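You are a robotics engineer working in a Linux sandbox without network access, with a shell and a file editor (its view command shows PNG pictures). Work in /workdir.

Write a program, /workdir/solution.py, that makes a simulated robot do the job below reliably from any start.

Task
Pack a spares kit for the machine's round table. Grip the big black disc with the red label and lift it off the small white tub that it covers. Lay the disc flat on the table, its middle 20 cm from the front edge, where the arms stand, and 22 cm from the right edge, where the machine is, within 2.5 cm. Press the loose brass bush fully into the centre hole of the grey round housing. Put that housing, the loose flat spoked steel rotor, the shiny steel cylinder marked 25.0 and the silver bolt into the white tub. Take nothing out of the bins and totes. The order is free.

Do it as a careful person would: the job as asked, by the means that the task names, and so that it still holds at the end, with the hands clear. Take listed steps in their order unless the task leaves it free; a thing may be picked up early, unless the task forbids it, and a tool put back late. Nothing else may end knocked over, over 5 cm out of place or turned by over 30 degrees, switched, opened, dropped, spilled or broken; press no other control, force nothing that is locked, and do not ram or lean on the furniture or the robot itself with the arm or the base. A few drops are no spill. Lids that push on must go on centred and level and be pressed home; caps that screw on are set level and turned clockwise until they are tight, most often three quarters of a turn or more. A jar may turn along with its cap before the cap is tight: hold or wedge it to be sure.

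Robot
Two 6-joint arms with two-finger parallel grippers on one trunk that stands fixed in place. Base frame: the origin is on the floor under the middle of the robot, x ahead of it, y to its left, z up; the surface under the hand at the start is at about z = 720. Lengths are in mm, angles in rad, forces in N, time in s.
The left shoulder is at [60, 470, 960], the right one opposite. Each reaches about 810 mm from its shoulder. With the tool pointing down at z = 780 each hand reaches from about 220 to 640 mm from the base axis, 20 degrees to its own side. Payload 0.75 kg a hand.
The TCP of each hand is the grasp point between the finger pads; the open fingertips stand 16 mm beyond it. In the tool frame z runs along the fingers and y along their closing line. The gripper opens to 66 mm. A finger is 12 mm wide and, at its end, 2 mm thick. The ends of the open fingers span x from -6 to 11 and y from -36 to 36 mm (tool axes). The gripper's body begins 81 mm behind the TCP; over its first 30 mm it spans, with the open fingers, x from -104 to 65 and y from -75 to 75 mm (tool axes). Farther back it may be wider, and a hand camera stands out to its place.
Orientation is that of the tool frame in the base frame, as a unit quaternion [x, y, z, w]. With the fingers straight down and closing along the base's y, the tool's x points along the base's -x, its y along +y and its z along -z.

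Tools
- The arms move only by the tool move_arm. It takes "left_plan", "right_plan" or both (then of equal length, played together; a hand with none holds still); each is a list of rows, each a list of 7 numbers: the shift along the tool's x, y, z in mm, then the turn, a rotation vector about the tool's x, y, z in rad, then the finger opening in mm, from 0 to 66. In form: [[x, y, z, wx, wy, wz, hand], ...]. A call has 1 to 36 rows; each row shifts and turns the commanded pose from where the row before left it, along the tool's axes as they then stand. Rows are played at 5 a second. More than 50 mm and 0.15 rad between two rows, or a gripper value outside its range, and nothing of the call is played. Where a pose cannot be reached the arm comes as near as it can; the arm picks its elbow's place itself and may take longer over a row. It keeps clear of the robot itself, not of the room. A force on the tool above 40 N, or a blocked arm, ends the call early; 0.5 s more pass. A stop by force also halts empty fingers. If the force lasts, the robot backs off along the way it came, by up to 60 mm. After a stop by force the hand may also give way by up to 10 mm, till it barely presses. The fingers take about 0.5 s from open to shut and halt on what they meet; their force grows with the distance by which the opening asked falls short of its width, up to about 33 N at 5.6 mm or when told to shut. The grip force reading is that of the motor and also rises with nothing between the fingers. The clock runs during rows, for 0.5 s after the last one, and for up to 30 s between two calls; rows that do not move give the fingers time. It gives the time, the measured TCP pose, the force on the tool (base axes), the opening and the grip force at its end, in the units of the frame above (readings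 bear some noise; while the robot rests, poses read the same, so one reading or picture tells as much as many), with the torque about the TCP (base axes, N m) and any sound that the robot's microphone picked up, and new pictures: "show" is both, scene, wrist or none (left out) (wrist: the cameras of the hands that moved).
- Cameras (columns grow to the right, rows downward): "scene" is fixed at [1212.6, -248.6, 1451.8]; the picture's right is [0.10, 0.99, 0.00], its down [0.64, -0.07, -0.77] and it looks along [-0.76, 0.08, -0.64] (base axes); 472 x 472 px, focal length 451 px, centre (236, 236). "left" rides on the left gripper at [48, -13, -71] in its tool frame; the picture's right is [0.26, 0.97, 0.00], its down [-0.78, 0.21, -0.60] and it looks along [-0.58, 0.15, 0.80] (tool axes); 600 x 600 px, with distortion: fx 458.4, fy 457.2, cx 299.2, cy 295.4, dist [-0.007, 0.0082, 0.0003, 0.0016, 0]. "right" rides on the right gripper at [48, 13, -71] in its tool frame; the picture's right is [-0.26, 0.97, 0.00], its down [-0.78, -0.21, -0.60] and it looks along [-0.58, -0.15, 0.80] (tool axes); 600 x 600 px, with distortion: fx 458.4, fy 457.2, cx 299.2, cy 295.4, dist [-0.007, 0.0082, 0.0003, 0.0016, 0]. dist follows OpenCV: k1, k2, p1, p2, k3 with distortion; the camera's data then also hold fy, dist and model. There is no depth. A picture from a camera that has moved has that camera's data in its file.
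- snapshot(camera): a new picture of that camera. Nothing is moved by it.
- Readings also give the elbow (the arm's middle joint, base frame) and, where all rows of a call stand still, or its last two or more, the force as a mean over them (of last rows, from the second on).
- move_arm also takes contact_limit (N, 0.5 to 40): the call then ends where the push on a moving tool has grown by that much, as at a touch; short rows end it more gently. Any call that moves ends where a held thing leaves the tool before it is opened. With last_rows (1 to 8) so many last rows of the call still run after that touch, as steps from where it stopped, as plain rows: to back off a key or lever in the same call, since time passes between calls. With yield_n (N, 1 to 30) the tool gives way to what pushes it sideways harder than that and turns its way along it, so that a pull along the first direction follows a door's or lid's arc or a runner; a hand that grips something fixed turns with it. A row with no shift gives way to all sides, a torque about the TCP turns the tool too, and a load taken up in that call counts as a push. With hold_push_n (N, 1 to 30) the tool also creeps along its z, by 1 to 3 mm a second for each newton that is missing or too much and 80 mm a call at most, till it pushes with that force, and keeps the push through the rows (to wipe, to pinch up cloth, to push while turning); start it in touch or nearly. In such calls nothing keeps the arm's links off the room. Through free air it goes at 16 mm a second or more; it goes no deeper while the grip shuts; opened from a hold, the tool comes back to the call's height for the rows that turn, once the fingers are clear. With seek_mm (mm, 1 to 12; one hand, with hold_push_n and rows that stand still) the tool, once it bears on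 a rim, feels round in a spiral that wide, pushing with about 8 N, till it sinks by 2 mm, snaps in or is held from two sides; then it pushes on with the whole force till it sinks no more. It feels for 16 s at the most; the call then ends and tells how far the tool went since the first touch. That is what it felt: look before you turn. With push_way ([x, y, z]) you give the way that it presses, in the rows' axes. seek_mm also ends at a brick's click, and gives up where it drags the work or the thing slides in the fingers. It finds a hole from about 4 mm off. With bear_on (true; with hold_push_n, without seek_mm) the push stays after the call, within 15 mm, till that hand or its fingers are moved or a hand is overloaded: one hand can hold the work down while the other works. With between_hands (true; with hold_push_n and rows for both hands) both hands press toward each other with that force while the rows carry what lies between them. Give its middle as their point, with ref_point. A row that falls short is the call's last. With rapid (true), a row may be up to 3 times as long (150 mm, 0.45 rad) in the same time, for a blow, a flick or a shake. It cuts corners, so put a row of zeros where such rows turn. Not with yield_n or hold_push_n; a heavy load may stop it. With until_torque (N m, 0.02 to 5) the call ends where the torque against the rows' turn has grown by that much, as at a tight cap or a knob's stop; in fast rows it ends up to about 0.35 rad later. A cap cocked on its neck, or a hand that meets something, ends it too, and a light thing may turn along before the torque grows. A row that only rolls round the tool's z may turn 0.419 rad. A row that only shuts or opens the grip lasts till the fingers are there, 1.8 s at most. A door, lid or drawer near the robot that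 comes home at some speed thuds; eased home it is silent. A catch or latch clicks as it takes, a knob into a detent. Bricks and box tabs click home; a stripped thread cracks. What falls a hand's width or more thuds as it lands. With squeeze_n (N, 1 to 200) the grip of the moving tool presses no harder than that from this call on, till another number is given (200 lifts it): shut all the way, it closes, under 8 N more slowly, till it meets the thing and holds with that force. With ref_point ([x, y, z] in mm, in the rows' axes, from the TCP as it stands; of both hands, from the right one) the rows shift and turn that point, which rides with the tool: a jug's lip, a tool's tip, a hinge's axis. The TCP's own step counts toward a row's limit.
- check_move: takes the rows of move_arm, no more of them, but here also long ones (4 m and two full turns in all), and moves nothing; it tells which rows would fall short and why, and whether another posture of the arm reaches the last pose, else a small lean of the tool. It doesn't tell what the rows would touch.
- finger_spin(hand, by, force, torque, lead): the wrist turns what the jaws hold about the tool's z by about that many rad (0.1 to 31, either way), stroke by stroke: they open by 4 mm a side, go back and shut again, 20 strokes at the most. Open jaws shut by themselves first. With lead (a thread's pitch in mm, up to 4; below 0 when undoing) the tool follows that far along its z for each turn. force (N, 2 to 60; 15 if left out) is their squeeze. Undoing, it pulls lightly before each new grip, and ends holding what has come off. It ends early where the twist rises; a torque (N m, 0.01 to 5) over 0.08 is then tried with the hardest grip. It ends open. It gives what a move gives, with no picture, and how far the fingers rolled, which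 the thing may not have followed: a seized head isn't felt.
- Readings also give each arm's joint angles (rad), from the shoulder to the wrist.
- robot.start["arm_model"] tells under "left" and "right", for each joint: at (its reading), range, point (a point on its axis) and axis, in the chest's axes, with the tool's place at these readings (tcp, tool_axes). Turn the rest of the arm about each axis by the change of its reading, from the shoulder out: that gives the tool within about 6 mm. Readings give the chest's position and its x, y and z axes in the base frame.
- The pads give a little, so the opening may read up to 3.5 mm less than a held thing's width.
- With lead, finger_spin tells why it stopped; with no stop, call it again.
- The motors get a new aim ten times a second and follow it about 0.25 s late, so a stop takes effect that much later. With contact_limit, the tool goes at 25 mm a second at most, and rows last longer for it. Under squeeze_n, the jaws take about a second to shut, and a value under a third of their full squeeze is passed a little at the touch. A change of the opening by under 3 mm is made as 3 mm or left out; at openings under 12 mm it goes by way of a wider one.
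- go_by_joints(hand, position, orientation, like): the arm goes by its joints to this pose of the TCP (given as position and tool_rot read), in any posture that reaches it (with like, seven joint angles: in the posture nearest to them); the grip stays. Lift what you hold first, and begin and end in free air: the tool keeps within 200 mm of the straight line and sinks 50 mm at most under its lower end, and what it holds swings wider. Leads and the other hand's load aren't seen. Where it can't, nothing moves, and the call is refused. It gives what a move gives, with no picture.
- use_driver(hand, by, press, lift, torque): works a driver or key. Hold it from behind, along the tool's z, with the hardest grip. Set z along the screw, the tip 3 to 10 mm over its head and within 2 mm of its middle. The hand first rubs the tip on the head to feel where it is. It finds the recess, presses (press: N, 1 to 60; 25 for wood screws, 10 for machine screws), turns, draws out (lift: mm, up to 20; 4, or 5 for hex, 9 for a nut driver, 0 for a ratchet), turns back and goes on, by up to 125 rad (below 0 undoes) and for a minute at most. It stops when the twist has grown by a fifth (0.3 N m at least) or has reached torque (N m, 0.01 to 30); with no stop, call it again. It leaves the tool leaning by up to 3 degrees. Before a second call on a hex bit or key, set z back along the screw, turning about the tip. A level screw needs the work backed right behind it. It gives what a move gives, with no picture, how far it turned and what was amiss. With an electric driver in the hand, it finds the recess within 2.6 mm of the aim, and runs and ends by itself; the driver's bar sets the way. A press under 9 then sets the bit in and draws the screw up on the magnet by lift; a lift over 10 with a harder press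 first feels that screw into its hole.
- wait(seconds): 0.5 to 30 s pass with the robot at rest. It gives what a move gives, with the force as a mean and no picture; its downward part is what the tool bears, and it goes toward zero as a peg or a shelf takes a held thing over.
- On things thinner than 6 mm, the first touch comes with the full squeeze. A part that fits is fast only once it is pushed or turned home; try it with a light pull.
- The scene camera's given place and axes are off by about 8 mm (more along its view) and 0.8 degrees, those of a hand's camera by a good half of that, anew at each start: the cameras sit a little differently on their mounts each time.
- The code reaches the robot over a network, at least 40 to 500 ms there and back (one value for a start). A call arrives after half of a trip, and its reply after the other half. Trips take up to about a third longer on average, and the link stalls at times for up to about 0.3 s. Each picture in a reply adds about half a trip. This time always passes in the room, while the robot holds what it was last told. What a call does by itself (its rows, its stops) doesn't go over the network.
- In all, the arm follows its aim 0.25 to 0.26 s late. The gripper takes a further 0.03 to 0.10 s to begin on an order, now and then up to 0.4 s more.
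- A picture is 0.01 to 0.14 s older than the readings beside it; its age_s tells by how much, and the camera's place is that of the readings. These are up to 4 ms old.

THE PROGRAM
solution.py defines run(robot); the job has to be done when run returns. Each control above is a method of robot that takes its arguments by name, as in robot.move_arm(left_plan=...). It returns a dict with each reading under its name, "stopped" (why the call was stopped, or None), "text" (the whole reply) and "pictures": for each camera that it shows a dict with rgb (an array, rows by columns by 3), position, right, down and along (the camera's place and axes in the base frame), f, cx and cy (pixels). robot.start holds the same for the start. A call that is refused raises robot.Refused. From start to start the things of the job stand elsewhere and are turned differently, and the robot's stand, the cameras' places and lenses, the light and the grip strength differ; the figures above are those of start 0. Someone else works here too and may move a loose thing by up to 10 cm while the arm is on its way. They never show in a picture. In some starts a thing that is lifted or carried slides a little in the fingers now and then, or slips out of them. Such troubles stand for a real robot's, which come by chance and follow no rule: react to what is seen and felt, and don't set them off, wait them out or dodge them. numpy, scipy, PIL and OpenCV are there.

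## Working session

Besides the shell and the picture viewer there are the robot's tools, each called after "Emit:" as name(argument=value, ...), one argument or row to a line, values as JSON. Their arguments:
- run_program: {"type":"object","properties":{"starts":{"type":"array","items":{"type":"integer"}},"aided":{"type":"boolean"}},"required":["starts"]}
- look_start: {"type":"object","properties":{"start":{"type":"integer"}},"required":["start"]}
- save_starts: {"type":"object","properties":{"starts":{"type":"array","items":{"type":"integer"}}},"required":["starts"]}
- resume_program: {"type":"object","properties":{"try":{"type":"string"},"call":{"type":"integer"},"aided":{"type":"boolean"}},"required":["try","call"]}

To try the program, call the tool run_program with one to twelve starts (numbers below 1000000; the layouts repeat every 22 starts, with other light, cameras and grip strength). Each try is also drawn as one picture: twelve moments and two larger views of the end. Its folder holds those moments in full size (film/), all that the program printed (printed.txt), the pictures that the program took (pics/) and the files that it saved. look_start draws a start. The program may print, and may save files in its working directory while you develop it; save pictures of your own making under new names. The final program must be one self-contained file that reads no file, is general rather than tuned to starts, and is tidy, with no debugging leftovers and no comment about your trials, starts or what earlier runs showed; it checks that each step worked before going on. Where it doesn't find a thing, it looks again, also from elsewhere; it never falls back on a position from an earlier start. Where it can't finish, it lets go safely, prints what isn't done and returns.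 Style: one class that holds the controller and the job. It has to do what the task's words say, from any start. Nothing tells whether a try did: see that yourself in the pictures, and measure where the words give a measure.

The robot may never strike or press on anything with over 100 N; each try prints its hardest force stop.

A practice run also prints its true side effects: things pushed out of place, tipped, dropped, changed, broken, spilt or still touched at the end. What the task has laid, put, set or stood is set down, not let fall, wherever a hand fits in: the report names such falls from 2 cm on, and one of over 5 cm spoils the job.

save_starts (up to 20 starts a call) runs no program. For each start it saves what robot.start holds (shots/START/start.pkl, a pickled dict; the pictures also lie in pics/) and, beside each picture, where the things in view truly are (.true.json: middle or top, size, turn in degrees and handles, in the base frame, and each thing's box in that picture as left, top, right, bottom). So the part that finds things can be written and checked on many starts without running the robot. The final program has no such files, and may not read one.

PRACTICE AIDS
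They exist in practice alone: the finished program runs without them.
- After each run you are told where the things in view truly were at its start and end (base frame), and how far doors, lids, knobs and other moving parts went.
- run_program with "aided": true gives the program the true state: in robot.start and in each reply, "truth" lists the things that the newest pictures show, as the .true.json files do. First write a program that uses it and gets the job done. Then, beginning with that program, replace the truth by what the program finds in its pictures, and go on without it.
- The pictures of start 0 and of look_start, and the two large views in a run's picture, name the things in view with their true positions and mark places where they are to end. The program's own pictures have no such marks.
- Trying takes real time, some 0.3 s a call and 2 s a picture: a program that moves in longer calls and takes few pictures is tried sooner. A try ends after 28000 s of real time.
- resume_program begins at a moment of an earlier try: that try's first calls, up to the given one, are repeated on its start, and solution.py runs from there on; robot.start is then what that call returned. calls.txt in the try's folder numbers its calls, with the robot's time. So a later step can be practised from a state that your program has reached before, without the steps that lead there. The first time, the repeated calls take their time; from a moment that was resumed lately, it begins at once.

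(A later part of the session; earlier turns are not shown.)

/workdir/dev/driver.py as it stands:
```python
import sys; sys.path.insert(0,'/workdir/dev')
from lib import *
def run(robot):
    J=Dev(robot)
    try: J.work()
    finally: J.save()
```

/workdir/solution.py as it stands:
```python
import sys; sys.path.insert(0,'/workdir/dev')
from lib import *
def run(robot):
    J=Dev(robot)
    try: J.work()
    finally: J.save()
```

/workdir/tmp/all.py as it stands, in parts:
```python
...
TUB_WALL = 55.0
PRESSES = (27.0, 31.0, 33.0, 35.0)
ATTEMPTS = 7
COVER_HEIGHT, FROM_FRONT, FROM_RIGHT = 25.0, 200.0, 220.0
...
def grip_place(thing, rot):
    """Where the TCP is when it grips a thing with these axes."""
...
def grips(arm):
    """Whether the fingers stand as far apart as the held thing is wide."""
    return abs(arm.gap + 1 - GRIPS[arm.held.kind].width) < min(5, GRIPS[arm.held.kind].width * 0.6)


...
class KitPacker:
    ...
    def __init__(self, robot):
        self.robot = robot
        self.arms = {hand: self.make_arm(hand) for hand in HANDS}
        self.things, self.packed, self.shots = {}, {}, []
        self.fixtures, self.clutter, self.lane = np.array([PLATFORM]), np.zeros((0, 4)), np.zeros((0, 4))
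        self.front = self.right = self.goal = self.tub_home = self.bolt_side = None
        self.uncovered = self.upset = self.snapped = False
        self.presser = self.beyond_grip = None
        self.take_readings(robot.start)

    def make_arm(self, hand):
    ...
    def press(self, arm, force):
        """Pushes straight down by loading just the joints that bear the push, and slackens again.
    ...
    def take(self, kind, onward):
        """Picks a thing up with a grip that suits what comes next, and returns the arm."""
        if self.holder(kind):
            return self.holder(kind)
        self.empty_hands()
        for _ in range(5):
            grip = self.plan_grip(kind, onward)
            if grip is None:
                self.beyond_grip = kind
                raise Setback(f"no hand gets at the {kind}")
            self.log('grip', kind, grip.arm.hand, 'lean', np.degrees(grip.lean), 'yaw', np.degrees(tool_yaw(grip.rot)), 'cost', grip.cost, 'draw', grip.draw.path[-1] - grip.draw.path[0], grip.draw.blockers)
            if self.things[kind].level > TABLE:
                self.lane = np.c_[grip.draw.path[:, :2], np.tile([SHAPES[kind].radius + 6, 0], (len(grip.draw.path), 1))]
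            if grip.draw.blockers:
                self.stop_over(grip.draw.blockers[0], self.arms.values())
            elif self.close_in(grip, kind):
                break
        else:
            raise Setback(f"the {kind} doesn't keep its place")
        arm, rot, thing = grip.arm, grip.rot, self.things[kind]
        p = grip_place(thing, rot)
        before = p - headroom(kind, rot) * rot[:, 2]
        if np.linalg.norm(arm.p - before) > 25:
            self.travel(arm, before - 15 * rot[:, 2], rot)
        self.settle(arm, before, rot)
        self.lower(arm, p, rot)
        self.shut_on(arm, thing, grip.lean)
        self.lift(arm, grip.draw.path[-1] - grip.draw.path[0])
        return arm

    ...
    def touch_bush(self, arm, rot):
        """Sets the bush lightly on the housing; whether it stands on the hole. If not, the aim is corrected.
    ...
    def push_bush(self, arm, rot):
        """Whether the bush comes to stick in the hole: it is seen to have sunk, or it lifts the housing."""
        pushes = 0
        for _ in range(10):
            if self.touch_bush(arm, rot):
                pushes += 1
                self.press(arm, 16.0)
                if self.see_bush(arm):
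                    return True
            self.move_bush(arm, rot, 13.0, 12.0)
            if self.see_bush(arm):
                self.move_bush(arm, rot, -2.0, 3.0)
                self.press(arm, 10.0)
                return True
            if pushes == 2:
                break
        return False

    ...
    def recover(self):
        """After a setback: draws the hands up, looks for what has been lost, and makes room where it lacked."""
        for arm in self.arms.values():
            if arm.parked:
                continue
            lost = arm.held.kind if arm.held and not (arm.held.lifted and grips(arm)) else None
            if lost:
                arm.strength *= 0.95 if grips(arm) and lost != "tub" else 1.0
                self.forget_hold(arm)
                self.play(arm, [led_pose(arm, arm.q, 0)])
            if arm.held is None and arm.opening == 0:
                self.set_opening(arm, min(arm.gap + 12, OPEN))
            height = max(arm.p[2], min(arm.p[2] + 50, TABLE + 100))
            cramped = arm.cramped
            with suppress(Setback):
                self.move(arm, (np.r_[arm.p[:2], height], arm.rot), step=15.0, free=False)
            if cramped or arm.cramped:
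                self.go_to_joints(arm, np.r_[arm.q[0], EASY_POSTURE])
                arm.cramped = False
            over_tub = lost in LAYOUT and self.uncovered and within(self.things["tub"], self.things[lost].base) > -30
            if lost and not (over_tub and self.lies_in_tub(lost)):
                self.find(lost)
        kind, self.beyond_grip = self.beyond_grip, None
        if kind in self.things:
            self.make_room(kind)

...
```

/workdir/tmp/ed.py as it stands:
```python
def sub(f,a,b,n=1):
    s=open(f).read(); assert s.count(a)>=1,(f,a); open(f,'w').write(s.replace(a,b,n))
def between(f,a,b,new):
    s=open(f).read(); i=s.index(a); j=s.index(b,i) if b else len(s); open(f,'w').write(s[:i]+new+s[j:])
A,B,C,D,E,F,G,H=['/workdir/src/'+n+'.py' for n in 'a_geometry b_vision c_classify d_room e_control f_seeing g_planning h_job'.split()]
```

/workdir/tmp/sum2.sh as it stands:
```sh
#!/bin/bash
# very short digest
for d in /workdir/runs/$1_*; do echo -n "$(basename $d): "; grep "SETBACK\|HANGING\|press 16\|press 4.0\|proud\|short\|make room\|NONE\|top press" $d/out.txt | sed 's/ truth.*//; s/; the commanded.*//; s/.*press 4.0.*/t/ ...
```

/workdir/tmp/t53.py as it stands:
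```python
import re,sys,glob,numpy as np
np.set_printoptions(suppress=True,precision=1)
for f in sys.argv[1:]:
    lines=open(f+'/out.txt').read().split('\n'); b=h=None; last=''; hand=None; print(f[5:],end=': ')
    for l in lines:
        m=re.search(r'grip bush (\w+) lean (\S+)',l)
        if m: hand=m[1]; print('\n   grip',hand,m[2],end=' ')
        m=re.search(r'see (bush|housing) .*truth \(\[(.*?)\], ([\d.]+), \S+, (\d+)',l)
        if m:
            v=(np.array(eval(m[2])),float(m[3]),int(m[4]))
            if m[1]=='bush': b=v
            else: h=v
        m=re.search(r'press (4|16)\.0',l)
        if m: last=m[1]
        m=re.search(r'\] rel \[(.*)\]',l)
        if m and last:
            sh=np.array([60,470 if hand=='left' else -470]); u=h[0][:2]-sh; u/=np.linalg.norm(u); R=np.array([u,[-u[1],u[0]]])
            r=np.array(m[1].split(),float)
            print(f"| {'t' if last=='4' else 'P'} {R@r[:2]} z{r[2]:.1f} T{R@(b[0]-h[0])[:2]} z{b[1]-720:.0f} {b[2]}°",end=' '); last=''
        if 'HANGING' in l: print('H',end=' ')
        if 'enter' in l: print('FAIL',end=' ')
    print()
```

```bash
cd /workdir; sed -n 1,170p runs/034_start220/out.txt | cut -c1-190 | sed -n '1,26p;84,170p'; cat dev/lib.py | head -120
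```

```text
[3]   mv l t 6.6 to [ 300.  420. 1000.] err [ 0.3  1.3 -0.5] D 343 F [0.0, 0.1, -4.1] gap 66.1  
[4]   mv r t 9.9 to [ 333. -442. 1036.] err [-0.2  0.5 -0.4] D 441 F [2.7, 0.8, 1.9] gap 66.1  
[6]   mv r t 14.0 to [ 302. -228. 1038.] err [ 1.3 -1.6 -1.8] D 480 F [1.7, -0.9, -1.2] gap 66.1  
[8]   mv r t 17.9 to [ 332. -101.  982.] err [-0.9  0.7  0.9] D 539 F [5.0, 7.1, 2.7] gap 66.1  
[10]   mv r t 22.6 to [ 480. -263.  962.] err [-1.   0.6 -3.2] D 513 F [7.9, 3.2, -0.1] gap 66.1  
[12]   mv r t 27.1 to [ 439. -328.  886.] err [-0.8 -1.5  0.3] D 479 F [-0.3, -1.1, -0.3] gap 66.1  
[13] mount right namespace(shift=array([ 2.7,  1.1, -3.5]), merit=np.float64(0.6333333333333333))
[14]   mv r t 35.3 to [ 300. -420. 1000.] err [ 1.4 -0.3  0.7] D 344 F [1.8, 1.2, -1.6] gap 66.1  
[15]   mv l t 40.0 to [ 312.   76. 1019.] err [-0.6 -1.6  1. ] D 573 F [-7.4, 11.3, -7.1] gap 66.1  
[17]   mv l t 43.9 to [347. 141. 949.] err [-0.3 -1.   0.1] D 476 F [3.8, -4.2, -0.9] gap 66.1  
[19]   mv l t 50.2 to [433. 264. 982.] err [ 0.9 -0.8 -1.4] D 495 F [4.5, -4.3, -0.8] gap 66.1  
[21]   mv l t 55.8 to [ 314.  309. 1036.] err [ 1.  -1.1 -1. ] D 452 F [9.5, -5.2, 4.7] gap 66.1  
[22] mount left namespace(shift=array([ 5.9,  2.4, -2.3]), merit=np.float64(0.9666666666666667))
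[23]   mv l t 77.8 to [ 300.  420. 1000.] err [-0.3  1.6 -0.4] D 342 F [1.1, 0.7, -1.4] gap 66.1  
[24]   mv r t 85.3 to [ 436. -325.  884.] err [-0.7 -0.2 -0.1] D 477 F [-3.1, -1.2, -0.2] gap 66.1  
[26]   mv r t 88.0 to [ 453. -388.  868.] err [ 2.9 -0.1 -0.9] D 475 F [5.0, -0.1, -1.3] gap 66.1  
[27] edges namespace(point=array([ 317.7, -203. ,  720. ]), normal=array([-1., -0.,  0.])) namespace(point=array([ 468.2, -591.9,  720. ]), normal=array([ 0., -1.,  0.])) goal [ 520.2 -371.9
[27]     disc [ 528.  -162.6  745. ] truth err [-12.   -0.6]
[27]     housing [356.  -24.5 720. ] truth err [-13.    0.5]
[27]     bush [417.1  -0.8 720. ] truth err [-12.9   1.2]
[27]     cylinder [462.1  64.3 720. ] truth err [-12.9   2.3]
[27]     rotor [512.6 181.9 720. ] truth err [-15.4   5.9]
[27]     bolt [ 357.6 -326.8  720. ] truth err [-7.4  0.2]
[27]     left [-1.  -2.   2.2  4.3  2.1  1.9] [ 1.1  7.7 -1.9] [-0.1  0.2 -0. ]
[27]     right [ 1.1 -2.5  0.5  0.3  0.7  0.7] [ -1.1  -7.7 -19.3] [-0.1 -0.1  0. ]
[27] grip disc right lean 10.0 yaw 33.29 cost 1.31 draw [-25.1 -16.5   0. ] []
[80]       -> [351.7 -34.  719.8]
[80] proud -0.14 True [736.0, 749.0]
[80] grip bolt right lean 5.0 yaw 3.94 cost 3.32 draw [0. 0. 0.] []
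[82]   mv r t 211.0 to [ 347. -328.  814.] err [ 0.4 -0.7  1.3] D 308 F [2.2, 1.3, -4.1] gap 28.1  
[83]   see bolt [ 358.8 -328.3  720. ] yaw 4 fit 0.88 view 1.00 truth ([365.0, -327.0, 729.0], 720.0, 2.0, 0)
[83]       -> [ 358.8 -328.3  720. ]
[84]   mv r t 214.1 to [ 352. -329.  775.] err [1.5 1.4 4. ] D 309 F [0.9, 1.1, 1.1] gap 28.1  
[85]   mv r t 216.2 to [ 353. -329.  760.] err [-0.1 -0.2  1.2] D 309 F [-2.4, 0.0, 1.6] gap 28.1  
[86]   mv r t 218.6 to [ 355. -329.  740.] err [-1.6 -1.  -1.4] D 311 F [-4.9, -3.2, -2.3] gap 28.1  
[90] SETBACK the right arm was stopped in row 4 (right hand): the held thing left the tool; the commanded pose is now the measured one
[93]   mv r t 229.5 to [ 356. -329.  801.] err [-1.5 -0.9 -1.7] D 312 F [-3.6, -2.6, -0.7] gap 12.1  
[95]   mv r t 235.2 to [ 357. -307.  920.] err [ 0.1 -1.3 -3.2] D 447 F [-5.7, -2.9, -3.0] gap 65.9  
[96]   see bolt [ 361.6 -328.9  720. ] yaw 2 fit 0.88 view 1.00 truth ([366.0, -329.0, 729.0], 720.0, 2.0, 0)
[96]       -> [ 361.7 -329.1  720. ]
[96] grip bolt right lean 5.0 yaw 2.21 cost 3.33 draw [0. 0. 0.] []
[98]   mv r t 241.1 to [ 351. -329.  814.] err [ 1.1 -0.6 -0. ] D 312 F [-0.9, -1.6, -2.7] gap 27.7  
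[99]   see bolt [ 358.5 -329.6  720. ] yaw 3 fit 0.88 view 1.00 truth ([366.0, -329.0, 729.0], 720.0, 2.0, 0)
[99]       -> [ 358.5 -329.6  720. ]
[100]   mv r t 244.2 to [ 352. -330.  775.] err [1.6 0.3 1. ] D 308 F [6.3, 3.4, -1.3] gap 27.7  
[101]   mv r t 246.2 to [ 353. -330.  760.] err [0.  0.5 0.2] D 308 F [5.8, 2.9, -0.5] gap 27.7  
[102]   mv r t 248.5 to [ 355. -330.  740.] err [-2.5 -1.3 -0.7] D 310 F [-6.7, -3.8, 1.1] gap 27.7  
[103]   mv r t 250.4 to [ 355. -330.  740.] err [-1.6 -1.  -0.5] D 310 F [-3.2, -2.5, -1.4] gap 27.7  
[107] SETBACK the right arm was stopped in row 4 (right hand): the held thing left the tool; the commanded pose is now the measured one
[110]   mv r t 261.0 to [ 356. -330.  799.] err [-1.1 -0.4 -1.3] D 312 F [0.1, 0.7, -4.2] gap 12.1  
[112]   mv r t 266.4 to [ 357. -309.  920.] err [-0.3  0.7 -2.8] D 447 F [0.6, 1.0, -1.4] gap 66.1  
[113]   see bolt [ 362.1 -333.3  720. ] yaw -2 fit 0.90 view 1.00 truth ([367.0, -333.0, 729.0], 720.0, -4.0, 0)
[113]       -> [ 362.1 -333.4  720. ]
[113] grip bolt right lean 5.0 yaw -2.04 cost 3.35 draw [0. 0. 0.] []
[115]   mv r t 272.5 to [ 352. -333.  814.] err [-1.  -0.4 -0.6] D 311 F [0.2, 0.5, -1.5] gap 28.1  
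[116]   see bolt [ 360.1 -333.6  720. ] yaw -2 fit 0.89 view 1.00 truth ([367.0, -333.0, 729.0], 720.0, -4.0, 0)
[116]       -> [ 360.1 -333.6  720. ]
[117]   mv r t 275.7 to [ 353. -333.  775.] err [1.3 0.8 1.8] D 309 F [4.5, 2.2, 1.5] gap 28.1  
[118]   mv r t 277.6 to [ 355. -333.  760.] err [ 0.3 -0.1  0.4] D 310 F [0.8, 0.0, -1.0] gap 28.1  
[119]   mv r t 280.0 to [ 356. -333.  740.] err [0.2 0.1 0.7] D 312 F [-1.6, -0.9, 1.5] gap 28.1  
[121] SETBACK the bolt is not between the fingers
[124]   mv r t 289.0 to [ 358. -334.  793.] err [-1.2 -0.5 -1.7] D 313 F [1.9, -0.4, -5.9] gap 12.1  
[126]   mv r t 294.7 to [ 356. -312.  920.] err [ 0.1 -1.3  0.4] D 445 F [-11.4, -6.9, -3.1] gap 66.1  
[127]   see bolt [ 360.7 -335.1  720. ] yaw -0 fit 0.90 view 1.00 truth ([367.0, -334.0, 729.0], 720.0, -3.0, 0)
[127]       -> [ 360.8 -335.2  720. ]
[127] grip bolt right lean 5.0 yaw -0.09 cost 3.34 draw [0. 0. 0.] []
[129]   mv r t 300.5 to [ 350. -335.  814.] err [-0.2  1.  -1.6] D 310 F [3.1, 2.9, -3.1] gap 28.1  
[130]   see bolt [ 359.3 -334.2  720. ] yaw -1 fit 0.88 view 1.00 truth ([367.0, -334.0, 729.0], 720.0, -3.0, 0)
[130]       -> [ 359.3 -334.2  720. ]
[131]   mv r t 303.7 to [ 352. -334.  775.] err [-0.9  0.3  0. ] D 306 F [-2.6, -1.8, -1.3] gap 28.1  
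[132]   mv r t 305.6 to [ 354. -334.  760.] err [-1.4  0.  -0.2] D 308 F [1.6, 2.1, -1.0] gap 28.1  
[133]   mv r t 308.0 to [ 355. -334.  740.] err [-2.  -1.1  0.5] D 309 F [-7.7, -4.5, -0.4] gap 28.1  
[134]   mv r t 309.9 to [ 355. -334.  740.] err [ 0.  -0.1  0.2] D 310 F [1.7, 0.8, 0.2] gap 28.1  
[138] SETBACK the right arm was stopped in row 3 (right hand): the held thing left the tool; the commanded pose is now the measured one
[141]   mv r t 320.4 to [ 359. -333.  797.] err [ 0.7 -0.2 -0.7] D 312 F [-0.2, -0.6, -1.9] gap 12.1  
[143]   mv r t 325.7 to [ 358. -312.  920.] err [ 0.6 -2.  -1.8] D 446 F [-4.1, -2.8, -2.7] gap 66.1  
[144]   see bolt [ 362.1 -335.1  720. ] yaw -0 fit 0.90 view 1.00 truth ([368.0, -334.0, 729.0], 720.0, -3.0, 0)
[144]       -> [ 362.2 -335.2  720. ]
[144] grip bolt right lean 5.0 yaw -0.41 cost 3.34 draw [0. 0. 0.] []
[146]   mv r t 331.4 to [ 352. -335.  814.] err [-0.8  0.5 -2.1] D 311 F [0.5, 0.8, -6.3] gap 28.1  
[147]   see bolt [ 359.8 -334.9  720. ] yaw -1 fit 0.89 view 1.00 truth ([368.0, -334.0, 729.0], 720.0, -3.0, 0)
[147]       -> [ 359.8 -334.9  720. ]
[148]   mv r t 334.6 to [ 353. -335.  775.] err [1.7 0.3 0.6] D 309 F [0.9, -0.9, -2.9] gap 28.1  
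[149]   mv r t 336.6 to [ 354. -335.  760.] err [-1.4  0.   0.5] D 307 F [-1.2, -0.7, -2.5] gap 28.1  
[150]   mv r t 338.9 to [ 356. -335.  740.] err [-2.1 -0.6 -0.1] D 309 F [-7.0, -3.5, -0.4] gap 28.1  
[151]   mv r t 340.8 to [ 356. -335.  740.] err [-2.1 -1.  -0.2] D 309 F [-3.9, -2.5, 1.0] gap 28.1  
[155] SETBACK the right arm was stopped in row 3 (right hand): the held thing left the tool; the commanded pose is now the measured one
[158]   mv r t 351.7 to [ 355. -336.  800.] err [ 0.  0. -2.] D 312 F [0.4, -0.1, -4.7] gap 12.1  
[160]   mv r t 357.4 to [ 356. -315.  920.] err [-0.4 -1.7 -2.2] D 442 F [-7.0, -3.2, -2.7] gap 66.1  
[161]   see bolt [ 361.9 -337.9  720. ] yaw -1 fit 0.89 view 1.00 truth ([368.0, -336.0, 729.0], 720.0, -3.0, 0)
[161]       -> [ 362. -338.  720.]
[161] grip bolt right lean 5.0 yaw -0.76 cost 3.34 draw [0. 0. 0.] []
[163]   mv r t 363.2 to [ 352. -338.  814.] err [ 0.5 -0.3 -0.5] D 310 F [2.8, 0.2, -3.0] gap 28.1  
[164]   see bolt [ 360.5 -337.3  720. ] yaw -1 fit 0.89 view 1.00 truth ([368.0, -336.0, 729.0], 720.0, -3.0, 0)
[164]       -> [ 360.5 -337.3  720. ]
[165]   mv r t 366.3 to [ 354. -337.  775.] err [0.6 0.3 0.5] D 308 F [-1.4, -1.1, -3.5] gap 28.1  
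[166]   mv r t 368.3 to [ 355. -337.  760.] err [-0.5 -1.3  1. ] D 306 F [-0.6, -1.1, -0.7] gap 28.1  
[167]   mv r t 370.6 to [ 357. -337.  740.] err [ 0.8  0.6 -0.8] D 310 F [-1.2, -0.7, -2.4] gap 28.1  
[170]   mv r t 375.7 to [ 358. -337.  753.] err [-0.6 -0.2 -1.6] D 309 F [-1.0, 1.2, -4.1] gap 7.9 bolt 
[171]   mv r t 381.9 to [ 472. -178.  814.] err [ 2.1 -0.3 -0.2] D 494 F [6.2, 3.9, -1.4] gap 8.3 bolt 
[172]   see tub [ 505.3 -176.2  718.1] yaw 1 fit 0.83 view 0.55 truth ([513.0, -178.0, 750.0], 720.0, -90.0, 0)
[172]       -> [ 504.4 -176.1  719.3]
[173]   mv r t 385.1 to [ 513. -146.  811.] err [ 1.2 -0.2 -1.1] D 517 F [7.6, 4.7, -1.1] gap 8.3 bolt 
[174]   mv r t 388.6 to [ 515. -144.  739.] err [ 3.   2.9 10.5] D 518 F [1.4, 0.3, 4.2] gap 8.3 bolt 
[174] short 8.51
[177]   mv r t 395.1 to [ 518. -141.  834.] err [ 0.7 -0.2  1.5] D 521 F [-0.3, -0.1, -0.5] gap 17.3  
[179]   mv r t 400.2 to [ 434. -197.  959.] err [ 1.2 -0.7 -0.7] D 512 F [9.7, 6.2, 1.5] gap 66.1  
[180]   see tub [ 507.1 -171.8  718.2] yaw 0 fit 0.99 view 1.00 truth ([516.0, -173.0, 750.0], 720.0, -90.0, 0)
[180]       -> [ 506.2 -172.3  719.9]
[180] in tub bolt [11.4 35.   3.6] 0.68
[180] grip cylinder left lean 10.0 yaw -45.01 cost 6.33 draw [0. 0. 0.] []
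[181]   mv r t 405.6 to [ 300. -420. 1000.] err [-2.3  1.4 -0.1] D 342 F [0.8, 2.2, -2.2] gap 66.1  
[182]   mv l t 411.0 to [453.  77. 839.] err [ 0.2  1.9 -5.7] D 526 F [-0.2, 1.9, -3.6] gap 66.1  
import glob,pickle,time
_src=''.join(open(f).read() for f in sorted(glob.glob('/workdir/src/[a-z]_*.py')))
open('/workdir/tmp/all.py','w').write(_src)
exec(compile(_src,'/workdir/tmp/all.py','exec'))
np.set_printoptions(suppress=True,linewidth=220,precision=1)
NAME={'disc':'disc','housing':'tall housing','bushed housing':'tall housing','bush':'brass bush','cylinder':'setting master','rotor':'rotor','bolt':'bolt','tub':'weighing tub'}
class Spy:
    def __init__(s,r): s.r=r; s.start=r.start; s.Refused=r.Refused; s.log=[('start',{},r.start)]; s.truth={}; s.eat(r.start)
    def eat(s,rep):
        for t in rep.get('truth') or []:
            for k,n in NAME.items():
                if t['name']==n and 'centre' in t and t['centre'][0]<s.truth.get('disc0',[600])[0]+130:
                    if k in s.truth and k in('rotor','bush','housing','bushed housing') and np.linalg.norm(np.subtract(t['centre'],s.truth[k]['centre']))>5 and t['centre'][0]>s.truth.get('disc0',[600])[0]+90: continue
                    s.truth[k]=t
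                    if k=='disc': s.truth.setdefault('disc0',t['centre'])
    def __getattr__(s,n):
        def f(**kw):
            rep=getattr(s.r,n)(**kw); s.log.append((n,kw,rep)); s.eat(rep); return rep
        return f
class Dev(KitPacker):
    def __init__(s,robot):
        s.f=open('out.txt','w'); s.views=[]; super().__init__(Spy(robot))
    def log(s,*a): print(f'[{len(s.robot.log)-1}]',*[round(x,2) if isinstance(x,float) else x for x in a],file=s.f,flush=True)
    def log_move(s,arm,goal,q,way):
        s.log('  mv',arm.hand[0],'t',s.reply['t'],'to',goal[0].round(0),'err',(arm.p-goal[0]).round(1),'D %.0f'%np.linalg.norm(arm.p-200*arm.rot[:,2]-arm.shoulder),'F',s.reply[arm.hand+'_contact_force'],'gap',arm.gap,arm.held.kind if arm.held else '',s.reply['text'][s.reply['text'].find('ound'):][:40] if 'ound' in s.reply['text'] else '')
    def log_seen(s,kind,seen,view):
        tr=s.robot.truth.get(kind); tr=(tr['centre'],tr['foot_top_z'][0],tr['yaw'],tr['tilt']) if tr else None
        s.views.append(dict(i=len(s.robot.log)-1,kind=kind,seen=seen and {k:v for k,v in vars(seen).items() if k!='mark'},p=view.p,rot=view.rot,gap=view.gap,load=view.load,hand=view.arm.hand,cp=view.arm.camera_p,cr=view.arm.camera_rot))
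        s.log('  see',kind,*((seen.base,'yaw %.0f fit %.2f view %.2f'%(np.degrees(seen.yaw),seen.fit,seen.in_view)) if seen else ('NONE',)),'truth',tr)
    def log_things(s):
        for k,t in s.things.items():
            tr=s.robot.truth.get(k)
            s.log('   ',k,t.base,'truth err',(t.base[:2]-tr['centre'][:2]) if tr else None)
        for h,a in s.arms.items(): s.log('   ',h,np.degrees(a.errors[:6]),a.errors[6:9],np.degrees(a.errors[9:]))
    def save(s): pickle.dump(s.robot.log,open('log.pkl','wb')); pickle.dump(s.views,open('views.pkl','wb'))
def resume(robot,d,call):
    L=pickle.load(open(f'/workdir/runs/{d}/log.pkl','rb')); now=robot.start
    class W:
        start=L[0][2]; Refused=robot.Refused
        def __getattr__(s,n): return getattr(robot,n)
    J=Dev(W()); J.take_readings(now)
    for h,a in J.arms.items():
        for n,kw,r in L[1:call+1]:
            if n=='go_by_joints' and kw['hand']==h: a.command=np.array(kw['position']),Rotation.from_quat(kw['orientation']).as_matrix()
            for row in kw.get(h+'_plan') or []:
                p,rot=a.command; a.command=p+rot@row[:3],rot@turn(row[3:6]); a.opening=row[6]
            if r['stopped'] and kw.get(h+'_plan'): a.command=read_pose(r,h)
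    return J
class Hybrid:
    """Replays a run's first calls from its log, then goes on with the real robot."""
    def __init__(s,robot,d,n):
        s.r=robot; s.L=pickle.load(open(f'/workdir/runs/{d}/log.pkl','rb'))[:n+1]; s.start=s.L[0][2]; s.i=0; s.Refused=robot.Refused; s.off=0
    def __getattr__(s,name):
        def f(**kw):
            s.i+=1
            if s.i>=len(s.L): return getattr(s.r,name)(**kw)
            n,k,r=s.L[s.i]; assert n==name,(s.i,n,name)
            for h in HANDS:
                if h+'_plan' in kw:
                    d=np.abs(np.sum(kw[h+'_plan'],0)-np.sum(k[h+'_plan'],0))[:3].max()
                    if d>0.2: print('REPLAY DIFFERS',s.i,round(d,2))
            return r
        return f
```

```bash
cd /workdir; bash tmp/sum2.sh 034; python3 tmp/t53.py runs/034_start224 runs/034_start227 | cut -c1-200
```

```text
034_start220: t P tp [-2.9 -6.3 -2. ] pr-0.14T [90] SETBACK the held thing left the tool [107] SETBACK the held thing left the tool [121] SETBACK the bolt is not between the fingers [138] SETBACK the held thing left the tool [155] SETBACK the held thing left the tool s8 s-1 s7 [254] no-rotor [256] no-rotor s0 

034_start221: t t P tp [-1. 2.3 1.7] pr0.27T [122] SETBACK the bolt is not between the fingers s2 s0 s0 s2 

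034_start222: t P tp [ 0. -1.3 0.5] pr0.12T [80] no-bolt s5 s0 s4 [179] no-rotor s0 [213] no-rotor 

034_start223: t P tp [-1.7 4.1 0.6] pr0.45T s0 [123] SETBACK the held thing left the tool s0 s0 [176] SETBACK the left arm was stopped in row 12 (left hand): the held thing left the tool [182] no-rotor [194] SETBACK the left arm was stopped in row 11 (left hand): the held thing left the tool s4 

034_start224: t P t P [81] SETBACK the bush doesn't enter the hole t P tp [-2.9 5.4 1.8] pr0.3T s1 s0 s2 s0 [218] no-rotor 

034_start225: t t P tp [-1.4 0.3 -0.4] pr0.15T s2 [101] no-bolt s0 s4 s0 

034_start226: t P H tp [-1.7 3.8 -0.5] pr0.08T s4 s0 s2 [189] no-rotor [191] no-rotor s1 

034_start227: t P t t P [87] SETBACK the bush doesn't enter the hole t t P tp [-2.5 4.9 0.1] pr0.11T [128] no-bolt s1 s1 s0 s1 [242] no-rotor 

034_start224: 
   grip left 10.0 | t [-0.1 -0. ] z21.4 T[0. 0.] z21 0° | P [ 0.2 -0. ] z20.9 T[0. 0.] z21 1° | t [0. 0.] z21.1 T[0. 0.] z21 0° | P [ 0.4 -0. ] z21.1 T[ 0.9 -0.5] z21 1° FAIL 
   grip left 10.0 | t [ 0.5 -0.1] z20.6 T[0. 0.] z21 0° | P [0.8 0. ] z17.4 T[0. 0.] z18 1° 
034_start227: 
   grip left 10.0 | t [-0.7 -0.7] z22.0 T[-0.5 -0.9] z22 0° | P [ 2.3 -0.8] z23.2 T[ 0.9 -0.5] z24 1° | t [-1.8 -1.3] z21.2 T[-2.7 -0.8] z22 1° | t [-0.  -0.4] z20.8 T[-1.4 -0.4] z22 1° | P [ 0.3 -0.4
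   grip left 10.0 | t [-1.2  0.4] z21.2 T[-1.8  0.9] z22 1° | t [ 0.6 -1.1] z21.8 T[ 0.4 -1.4] z22 0° | P [-0.6 -0.1] z17.8 T[0. 0.] z17 2° 
```

```bash
cd /workdir; cat > tmp/e1.py <<'EOF'
import sys; sys.path.insert(0,'/workdir/tmp')
from ed import *
sub(H,'''        pushes = 0
        for _ in range(10):
            if self.touch_bush(arm, rot):
                pushes += 1
                self.press(arm, 16.0)
''','''        forces = list(ENTRY_PUSHES)
        for _ in range(12):
            if self.touch_bush(arm, rot):
                self.press(arm, forces.pop(0))
''')
sub(H,'''            if pushes == 2:
                break
''','''            if not forces:
                break
''')
sub(E,'PRESSES = (27.0, 31.0, 33.0, 35.0)\n','ENTRY_PUSHES, PRESSES = (16.0, 21.0, 24.0), (27.0, 31.0, 33.0, 35.0)\n')
sub(E,'''        self.presser = self.beyond_grip = None
''','''        self.presser = self.beyond_grip = None
        self.deeper = {"bolt": 0.0, "rotor": 0.0}  # low things are gripped lower down after a miss
''')
sub(H,'''        p = grip_place(thing, rot)
        before =''','''        p = grip_place(thing, rot) - self.deeper.get(kind, 0.0) * UP
        before =''')
sub(H,'''                arm.strength *= 0.95 if grips(arm) and lost != "tub" else 1.0
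''','''                arm.strength *= 0.95 if grips(arm) and lost != "tub" else 1.0
                if lost in self.deeper and not arm.held.lifted:
                    self.deeper[lost] = min(self.deeper[lost] + 2.5, 5.0)
''')
EOF
python3 tmp/e1.py; sed -i 's/press 16\\|press 4.0/press 16\\|press 21\\|press 24\\|press 4.0/; s/s\/\.\*press 16\.\*\/P\/;/s\/.*press 16.*\/P\/; s\/.*press 21.*\/P21\/; s\/.*press 24.*\/P24\/;/' tmp/sum2.sh; cat tmp/sum2.sh; cp dev/driver.py solution.py
```

```text
#!/bin/bash
# very short digest
for d in /workdir/runs/$1_*; do echo -n "$(basename $d): "; grep "SETBACK\|HANGING\|press 16\|press 21\|press 24\|press 4.0\|proud\|short\|make room\|NONE\|top press" $d/out.txt | sed 's/ truth.*//; s/; the commanded.*//; s/.*press 4.0.*/t/; s/.*press 16.*/P/; s/.*press 21.*/P21/; s/.*press 24.*/P24/; s/.*HANGING.*/H/; s/.*short \([-0-9]*\).*/s\1/; s/.*top press/tp/; s/.*proud \([^ ]*\) \([TF]\).*/pr\1\2/; s/ see \(.*\) NONE/no-\1/; s/the right arm was stopped in row [0-9]* (right hand)://' | tr '\n' ' ' | sed 's/  */ /g' | cut -c1-700; echo; done
```

Emit:
run_program(
  starts=[228,229,230,231,232,233,234],
  aided=true,
)

```text
start 228: the program ran to its end; ended at 521 s after 229 calls; force stops 0; side effects: none; picture: runs/035_start228/film.png
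truly, at the start (base frame, mm): disc middle [440.0, -90.0, 773.0], turned -90.0 degrees; tall housing middle [289.0, -19.0, 735.0], turned 138.0 degrees; rotor middle [348.0, 164.0, 726.0], turned 98.0 degrees; weighing tub middle [440.0, -90.0, 750.0], turned -90.0 degrees; setting master middle [469.0, 108.0, 732.0], turned 115.0 degrees; bolt middle [244.0, -104.0, 729.0], turned 123.0 degrees; brass bush middle [330.0, 70.0, 726.0], turned -90.0 degrees; parts scale tare button middle [294.0, 335.0, 739.0], slid to -0.0 (shut 0.0, open 2.0); parts scale middle [380.0, 390.0, 729.0], turned -90.0 degrees
truly, at the end (base frame, mm): disc middle [422.0, -277.0, 748.0], turned -107.0 degrees; stores table top [420.0, -50.0, 720.0], turned -90.0 degrees; tall housing middle [456.0, -100.0, 739.0], turned 72.0 degrees; rotor middle [413.0, -94.0, 755.0], turned 16.0 degrees; weighing tub middle [432.0, -95.0, 750.0], turned -92.0 degrees; setting master middle [409.0, -93.0, 736.0], turned 145.0 degrees; bolt middle [446.0, -62.0, 733.0], turned -2.0 degrees; parts scale tare button middle [294.0, 335.0, 739.0], slid to -0.0 (shut 0.0, open 2.0); parts scale middle [380.0, 390.0, 729.0], turned -90.0 degrees; batch card middle [320.0, 740.0, 720.0], turned -90.0 degrees; brass bush middle [456.0, -100.0, 747.0], turned -166.0 degrees
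truly, parts that move: parts scale tare button slides from 0 (shut) to 2 (open) mm: -0 at the start, -0 to -0 on the way, -0 at the end
Setback: the bolt is not between the fingers
Setback: the left arm was stopped in row 12 (left hand): the held thing left the tool; the commanded pose is now the measured one
The kit is packed.

start 229: the program ran to its end; ended at 453 s after 191 calls; force stops 0; side effects: none; picture: runs/035_start229/film.png
truly, at the start (base frame, mm): disc middle [490.0, -209.0, 773.0], turned -90.0 degrees; tall housing middle [331.0, -49.0, 735.0], turned -86.0 degrees; rotor middle [441.0, 114.0, 726.0], turned 17.0 degrees; weighing tub middle [490.0, -209.0, 750.0], turned -90.0 degrees; setting master middle [560.0, 47.0, 732.0], turned -146.0 degrees; bolt middle [373.0, -202.0, 729.0], turned -17.0 degrees; brass bush middle [380.0, -49.0, 726.0], turned -90.0 degrees; parts scale tare button middle [344.0, 216.0, 739.0], slid to -0.0 (shut 0.0, open 2.0); parts scale middle [430.0, 271.0, 729.0], turned -90.0 degrees
truly, at the end (base frame, mm): disc middle [466.0, -384.0, 748.0], turned -109.0 degrees; stores table top [470.0, -150.0, 720.0], turned -90.0 degrees; tall housing middle [518.0, -211.0, 739.0], turned -150.0 degrees; rotor middle [476.0, -205.0, 755.0], turned -63.0 degrees; weighing tub middle [495.0, -206.0, 750.0], turned -93.0 degrees; parts scale middle [430.0, 271.0, 729.0], turned -90.0 degrees; parts scale tare button middle [344.0, 216.0, 739.0], slid to -0.0 (shut 0.0, open 2.0); brass bush middle [518.0, -211.0, 747.0], turned -105.0 degrees
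truly, parts that move: parts scale tare button slides from 0 (shut) to 2 (open) mm: -0 at the start, -0 to -0 on the way, -0 at the end
The kit is packed.

start 230: the program ran to its end; ended at 548 s after 205 calls; force stops 0; side effects: none; picture: runs/035_start230/film.png
truly, at the start (base frame, mm): disc middle [558.0, -50.0, 773.0], turned -90.0 degrees; stores table top [420.0, -100.0, 720.0], turned -90.0 degrees; tall housing middle [377.0, -24.0, 735.0], turned 167.0 degrees; rotor middle [477.0, 234.0, 726.0], turned 170.0 degrees; weighing tub middle [558.0, -50.0, 750.0], turned -90.0 degrees; setting master middle [512.0, 115.0, 732.0], turned -44.0 degrees; bolt middle [441.0, -112.0, 729.0], turned 85.0 degrees; brass bush middle [448.0, 110.0, 726.0], turned -90.0 degrees; parts scale tare button middle [412.0, 375.0, 739.0], slid to -0.0 (shut 0.0, open 2.0)
truly, at the end (base frame, mm): disc middle [424.0, -327.0, 748.0], turned -155.0 degrees; stores table top [420.0, -100.0, 720.0], turned -90.0 degrees; tall housing middle [580.0, -58.0, 739.0], turned 107.0 degrees; rotor middle [542.0, -49.0, 755.0], turned 70.0 degrees; weighing tub middle [557.0, -53.0, 750.0], turned -94.0 degrees; bolt middle [578.0, -17.0, 733.0], turned -2.0 degrees; parts scale middle [498.0, 430.0, 729.0], turned -90.0 degrees
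truly, parts that move: parts scale tare button slides from 0 (shut) to 2 (open) mm: -0 at the start, -0 to -0 on the way, -0 at the end
The kit is packed.

start 231: the program ran to its end; ended at 619 s after 276 calls; force stops 0; side effects: none; picture: runs/035_start231/film.png
truly, at the start (base frame, mm): disc middle [490.0, -127.0, 773.0], turned -90.0 degrees; tall housing middle [355.0, -24.0, 735.0], turned -179.0 degrees; rotor middle [357.0, 189.0, 726.0], turned 91.0 degrees; weighing tub middle [490.0, -127.0, 750.0], turned -90.0 degrees; setting master middle [500.0, 200.0, 732.0], turned -89.0 degrees; bolt middle [350.0, -171.0, 729.0], turned 166.0 degrees; brass bush middle [380.0, 33.0, 726.0], turned -90.0 degrees; parts scale tare button middle [344.0, 298.0, 739.0], slid to -0.0 (shut 0.0, open 2.0); parts scale middle [430.0, 353.0, 729.0], turned -90.0 degrees
truly, at the end (base frame, mm): disc middle [471.0, -333.0, 748.0], turned -110.0 degrees; stores table top [470.0, -100.0, 720.0], turned -90.0 degrees; tall housing middle [514.0, -133.0, 739.0], turned 119.0 degrees; rotor middle [469.0, -127.0, 755.0], turned 11.0 degrees; weighing tub middle [490.0, -130.0, 750.0], turned -92.0 degrees; parts scale tare button middle [344.0, 298.0, 739.0], slid to -0.0 (shut 0.0, open 2.0); parts scale middle [430.0, 353.0, 729.0], turned -90.0 degrees; brass bush middle [514.0, -133.0, 747.0], turned -129.0 degrees
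truly, parts that move: parts scale tare button slides from 0 (shut) to 2 (open) mm: -0 at the start, -0 to -0 on the way, -0 at the end
Setback: the bush doesn't enter the hole
The kit is packed.

start 232: the program ran to its end; ended at 557 s after 249 calls; force stops 0; side effects: none; picture: runs/035_start232/film.png
truly, at the start (base frame, mm): disc middle [497.0, 0.0, 773.0], turned -90.0 degrees; tall housing middle [341.0, 95.0, 735.0], turned -174.0 degrees; rotor middle [394.0, 282.0, 726.0], turned 105.0 degrees; weighing tub middle [497.0, 0.0, 750.0], turned -90.0 degrees; setting master middle [456.0, 152.0, 732.0], turned -1.0 degrees; bolt middle [393.0, -125.0, 729.0], turned 36.0 degrees; brass bush middle [387.0, 160.0, 726.0], turned -90.0 degrees; parts scale tare button middle [351.0, 425.0, 739.0], slid to -0.0 (shut 0.0, open 2.0); parts scale middle [437.0, 480.0, 729.0], turned -90.0 degrees
truly, at the end (base frame, mm): disc middle [520.0, -282.0, 748.0], turned -144.0 degrees; stores table top [520.0, -50.0, 720.0], turned -90.0 degrees; tall housing middle [485.0, 22.0, 739.0], turned 178.0 degrees; rotor middle [494.0, -19.0, 755.0], turned 71.0 degrees; weighing tub middle [492.0, -1.0, 750.0], turned -84.0 degrees; parts scale tare button middle [351.0, 425.0, 739.0], slid to -0.0 (shut 0.0, open 2.0); parts scale middle [437.0, 480.0, 729.0], turned -90.0 degrees
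truly, parts that move: parts scale tare button slides from 0 (shut) to 2 (open) mm: -0 at the start, -0 to -0 on the way, -0 at the end
The kit is packed.

start 233: the program ran to its end; ended at 622 s after 291 calls; force stops 0; side effects: none; picture: runs/035_start233/film.png
truly, at the start (base frame, mm): disc middle [540.0, -146.0, 773.0], turned -90.0 degrees; tall housing middle [491.0, -12.0, 735.0], turned 90.0 degrees; rotor middle [583.0, 143.0, 726.0], turned -102.0 degrees; weighing tub middle [540.0, -146.0, 750.0], turned -90.0 degrees; setting master middle [547.0, 62.0, 732.0], turned 171.0 degrees; bolt middle [399.0, -317.0, 729.0], turned -79.0 degrees; brass bush middle [430.0, 14.0, 726.0], turned -90.0 degrees; parts scale tare button middle [394.0, 279.0, 739.0], slid to -0.0 (shut 0.0, open 2.0); parts scale middle [480.0, 334.0, 729.0], turned -90.0 degrees
truly, at the end (base frame, mm): disc middle [521.0, -331.0, 748.0], turned -107.0 degrees; tall housing middle [563.0, -147.0, 739.0], turned 66.0 degrees; rotor middle [520.0, -144.0, 755.0], turned 171.0 degrees; weighing tub middle [537.0, -147.0, 750.0], turned -92.0 degrees; setting master middle [514.0, -142.0, 736.0], turned 50.0 degrees; bolt middle [552.0, -110.0, 733.0], turned -1.0 degrees; parts scale tare button middle [394.0, 279.0, 739.0], slid to -0.0 (shut 0.0, open 2.0); parts scale middle [480.0, 334.0, 729.0], turned -90.0 degrees
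truly, parts that move: parts scale tare button slides from 0 (shut) to 2 (open) mm: -0 at the start, -0 to -0 on the way, -0 at the end
Setback: the housing has been moved
Setback: the bush doesn't enter the hole
Setback: the right arm was stopped in row 11 (right hand): the held thing left the tool; the commanded pose is now the measured one
The kit is packed.

start 234: the program ran to its end; ended at 648 s after 252 calls; force stops 0; side effects: none; picture: runs/035_start234/film.png
truly, at the start (base frame, mm): disc middle [494.0, 0.0, 773.0], turned -90.0 degrees; stores table top [320.0, -50.0, 720.0], turned -90.0 degrees; tall housing middle [272.0, 138.0, 735.0], turned -44.0 degrees; rotor middle [354.0, 278.0, 726.0], turned 41.0 degrees; weighing tub middle [494.0, 0.0, 750.0], turned -90.0 degrees; setting master middle [483.0, 218.0, 732.0], turned -142.0 degrees; bolt middle [273.0, 0.0, 729.0], turned 126.0 degrees; parts scale tare button middle [348.0, 425.0, 739.0], slid to -0.0 (shut 0.0, open 2.0); brass bush middle [384.0, 160.0, 726.0], turned -90.0 degrees; parts scale middle [434.0, 480.0, 729.0], turned -90.0 degrees; machine cleaner bottle trigger middle [800.0, 439.0, 900.0], turned to -0.0 degrees (shut 0.0, open 20.0); machine cleaner bottle middle [800.0, 408.0, 832.0], turned -90.0 degrees; tote middle [785.0, 175.0, 815.0], turned -90.0 degrees; hand brush middle [720.0, 600.0, 759.0], turned -85.0 degrees
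truly, at the end (base frame, mm): disc middle [317.0, -286.0, 748.0], turned -146.0 degrees; stores table top [320.0, -50.0, 720.0], turned -90.0 degrees; tall housing middle [488.0, 25.0, 739.0], turned -69.0 degrees; rotor middle [501.0, -17.0, 758.0], turned 125.0 degrees; weighing tub middle [492.0, 1.0, 750.0], turned -88.0 degrees; setting master middle [496.0, -21.0, 736.0], turned -147.0 degrees; bolt middle [527.0, 17.0, 733.0], turned 92.0 degrees; parts scale tare button middle [348.0, 425.0, 739.0], slid to -0.0 (shut 0.0, open 2.0); parts scale middle [434.0, 480.0, 729.0], turned -90.0 degrees
truly, parts that move: parts scale tare button slides from 0 (shut) to 2 (open) mm: -0 at the start, -0 to -0 on the way, -0 at the end; machine cleaner bottle trigger turns from 0 (shut) to 20 (open) degrees: -0 at the start, -0 to -0 on the way, -0 at the end
Setback: the right arm was stopped in row 6 (right hand): the held thing left the tool; the commanded pose is now the measured one
The kit is packed.
```

```bash
cd /workdir; bash tmp/sum2.sh 035; python3 tmp/t53.py runs/035_start231 runs/035_start233 | cut -c1-900
```

```text
035_start228: t P tp [1.5 3.6 0.5] pr0.22T [83] no-bolt [93] SETBACK the bolt is not between the fingers s0 [133] SETBACK the left arm was stopped in row 12 (left hand): the held thing left the tool s0 s0 s0 

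035_start229: t P H tp [-2.8 -3.7 0.8] pr0.21T s0 s-0 s-0 s0 

035_start230: t P tp [-2.7 3. -0.1] pr0.19T s4 s5 s0 s0 

035_start231: t P t t t P21 t t t P24 [114] SETBACK the bush doesn't enter the hole t t P tp [-3. 3.3 -0.2] pr0.23T s1 s-0 s-1 s-0 

035_start232: t t t P tp [-0.2 1. 0.1] pr0.26T s0 [121] no-bolt [126] no-cylinder s1 s1 s0 [230] no-rotor 

035_start233: [45] no-housing [73] no-housing [76] SETBACK the housing has been moved t P [90] no-bush t P21 t t P24 [119] SETBACK the bush doesn't enter the hole t P tp [0.5 1.9 0.9] pr0.24T s2 [195] SETBACK the held thing left the tool s1 s2 s0 

035_start234: t P t t P21 tp [ 0. 1.1 -1.2] pr0.04T s2 [110] no-bolt s-0 s0 [206] SETBACK the held thing left the tool s3 

035_start231: 
   grip left 10.0 | t [-1.1 -0.1] z22.3 T[0. 0.] z20 2° | P [-0.9 -0. ] z22.0 T[0. 0.] z20 2° | t [ 1.1 -1.1] z21.9 T[ 0.9 -0.5] z21 2° | t [-1.2 -1.5] z22.9 T[-0.2 -2.2] z22 1° | t [-0.7 -1. ] z22.0 T[-1.  -1.7] z21 2° | t [-0.7 -1.8] z21.9 T[-1.  -1.7] z21 3° | t [-2.2  0.8] z21.9 T[-2.2  0.2] z21 3° | t [0.  0.4] z21.0 T[-0.9  0.5] z20 3° FAIL 
   grip left 10.0 | t [-0.6 -0.6] z20.9 T[-1.4 -0.4] z22 1° | t [0.8 0.6] z20.2 T[0. 0.] z21 2° | P [0.7 0.2] z16.6 T[0. 0.] z17 0° 
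035_start233: 
   grip left 10.0 | t [-0.4  0.3] z21.4 T[-1.4 -0.3] z22 1° | P [3.2 0.4] z19.0 T[0. 0.] z19 11° | t [-0.7  0.7] z18.5 T[-4.4  0.5] z20 10° | t [1.9 0.7] z22.5 T[2.8 0.6] z22 2° | t [-0.7 -1. ] z22.4 T[ 0.3 -1.4] z22 1° FAIL 
   grip left 5.0 | t [0.4 0. ] z19.7 T[0. 0.] z20 1° | P [-0.1 -0.1] z17.5 T[0. 0.] z17 1° 
```

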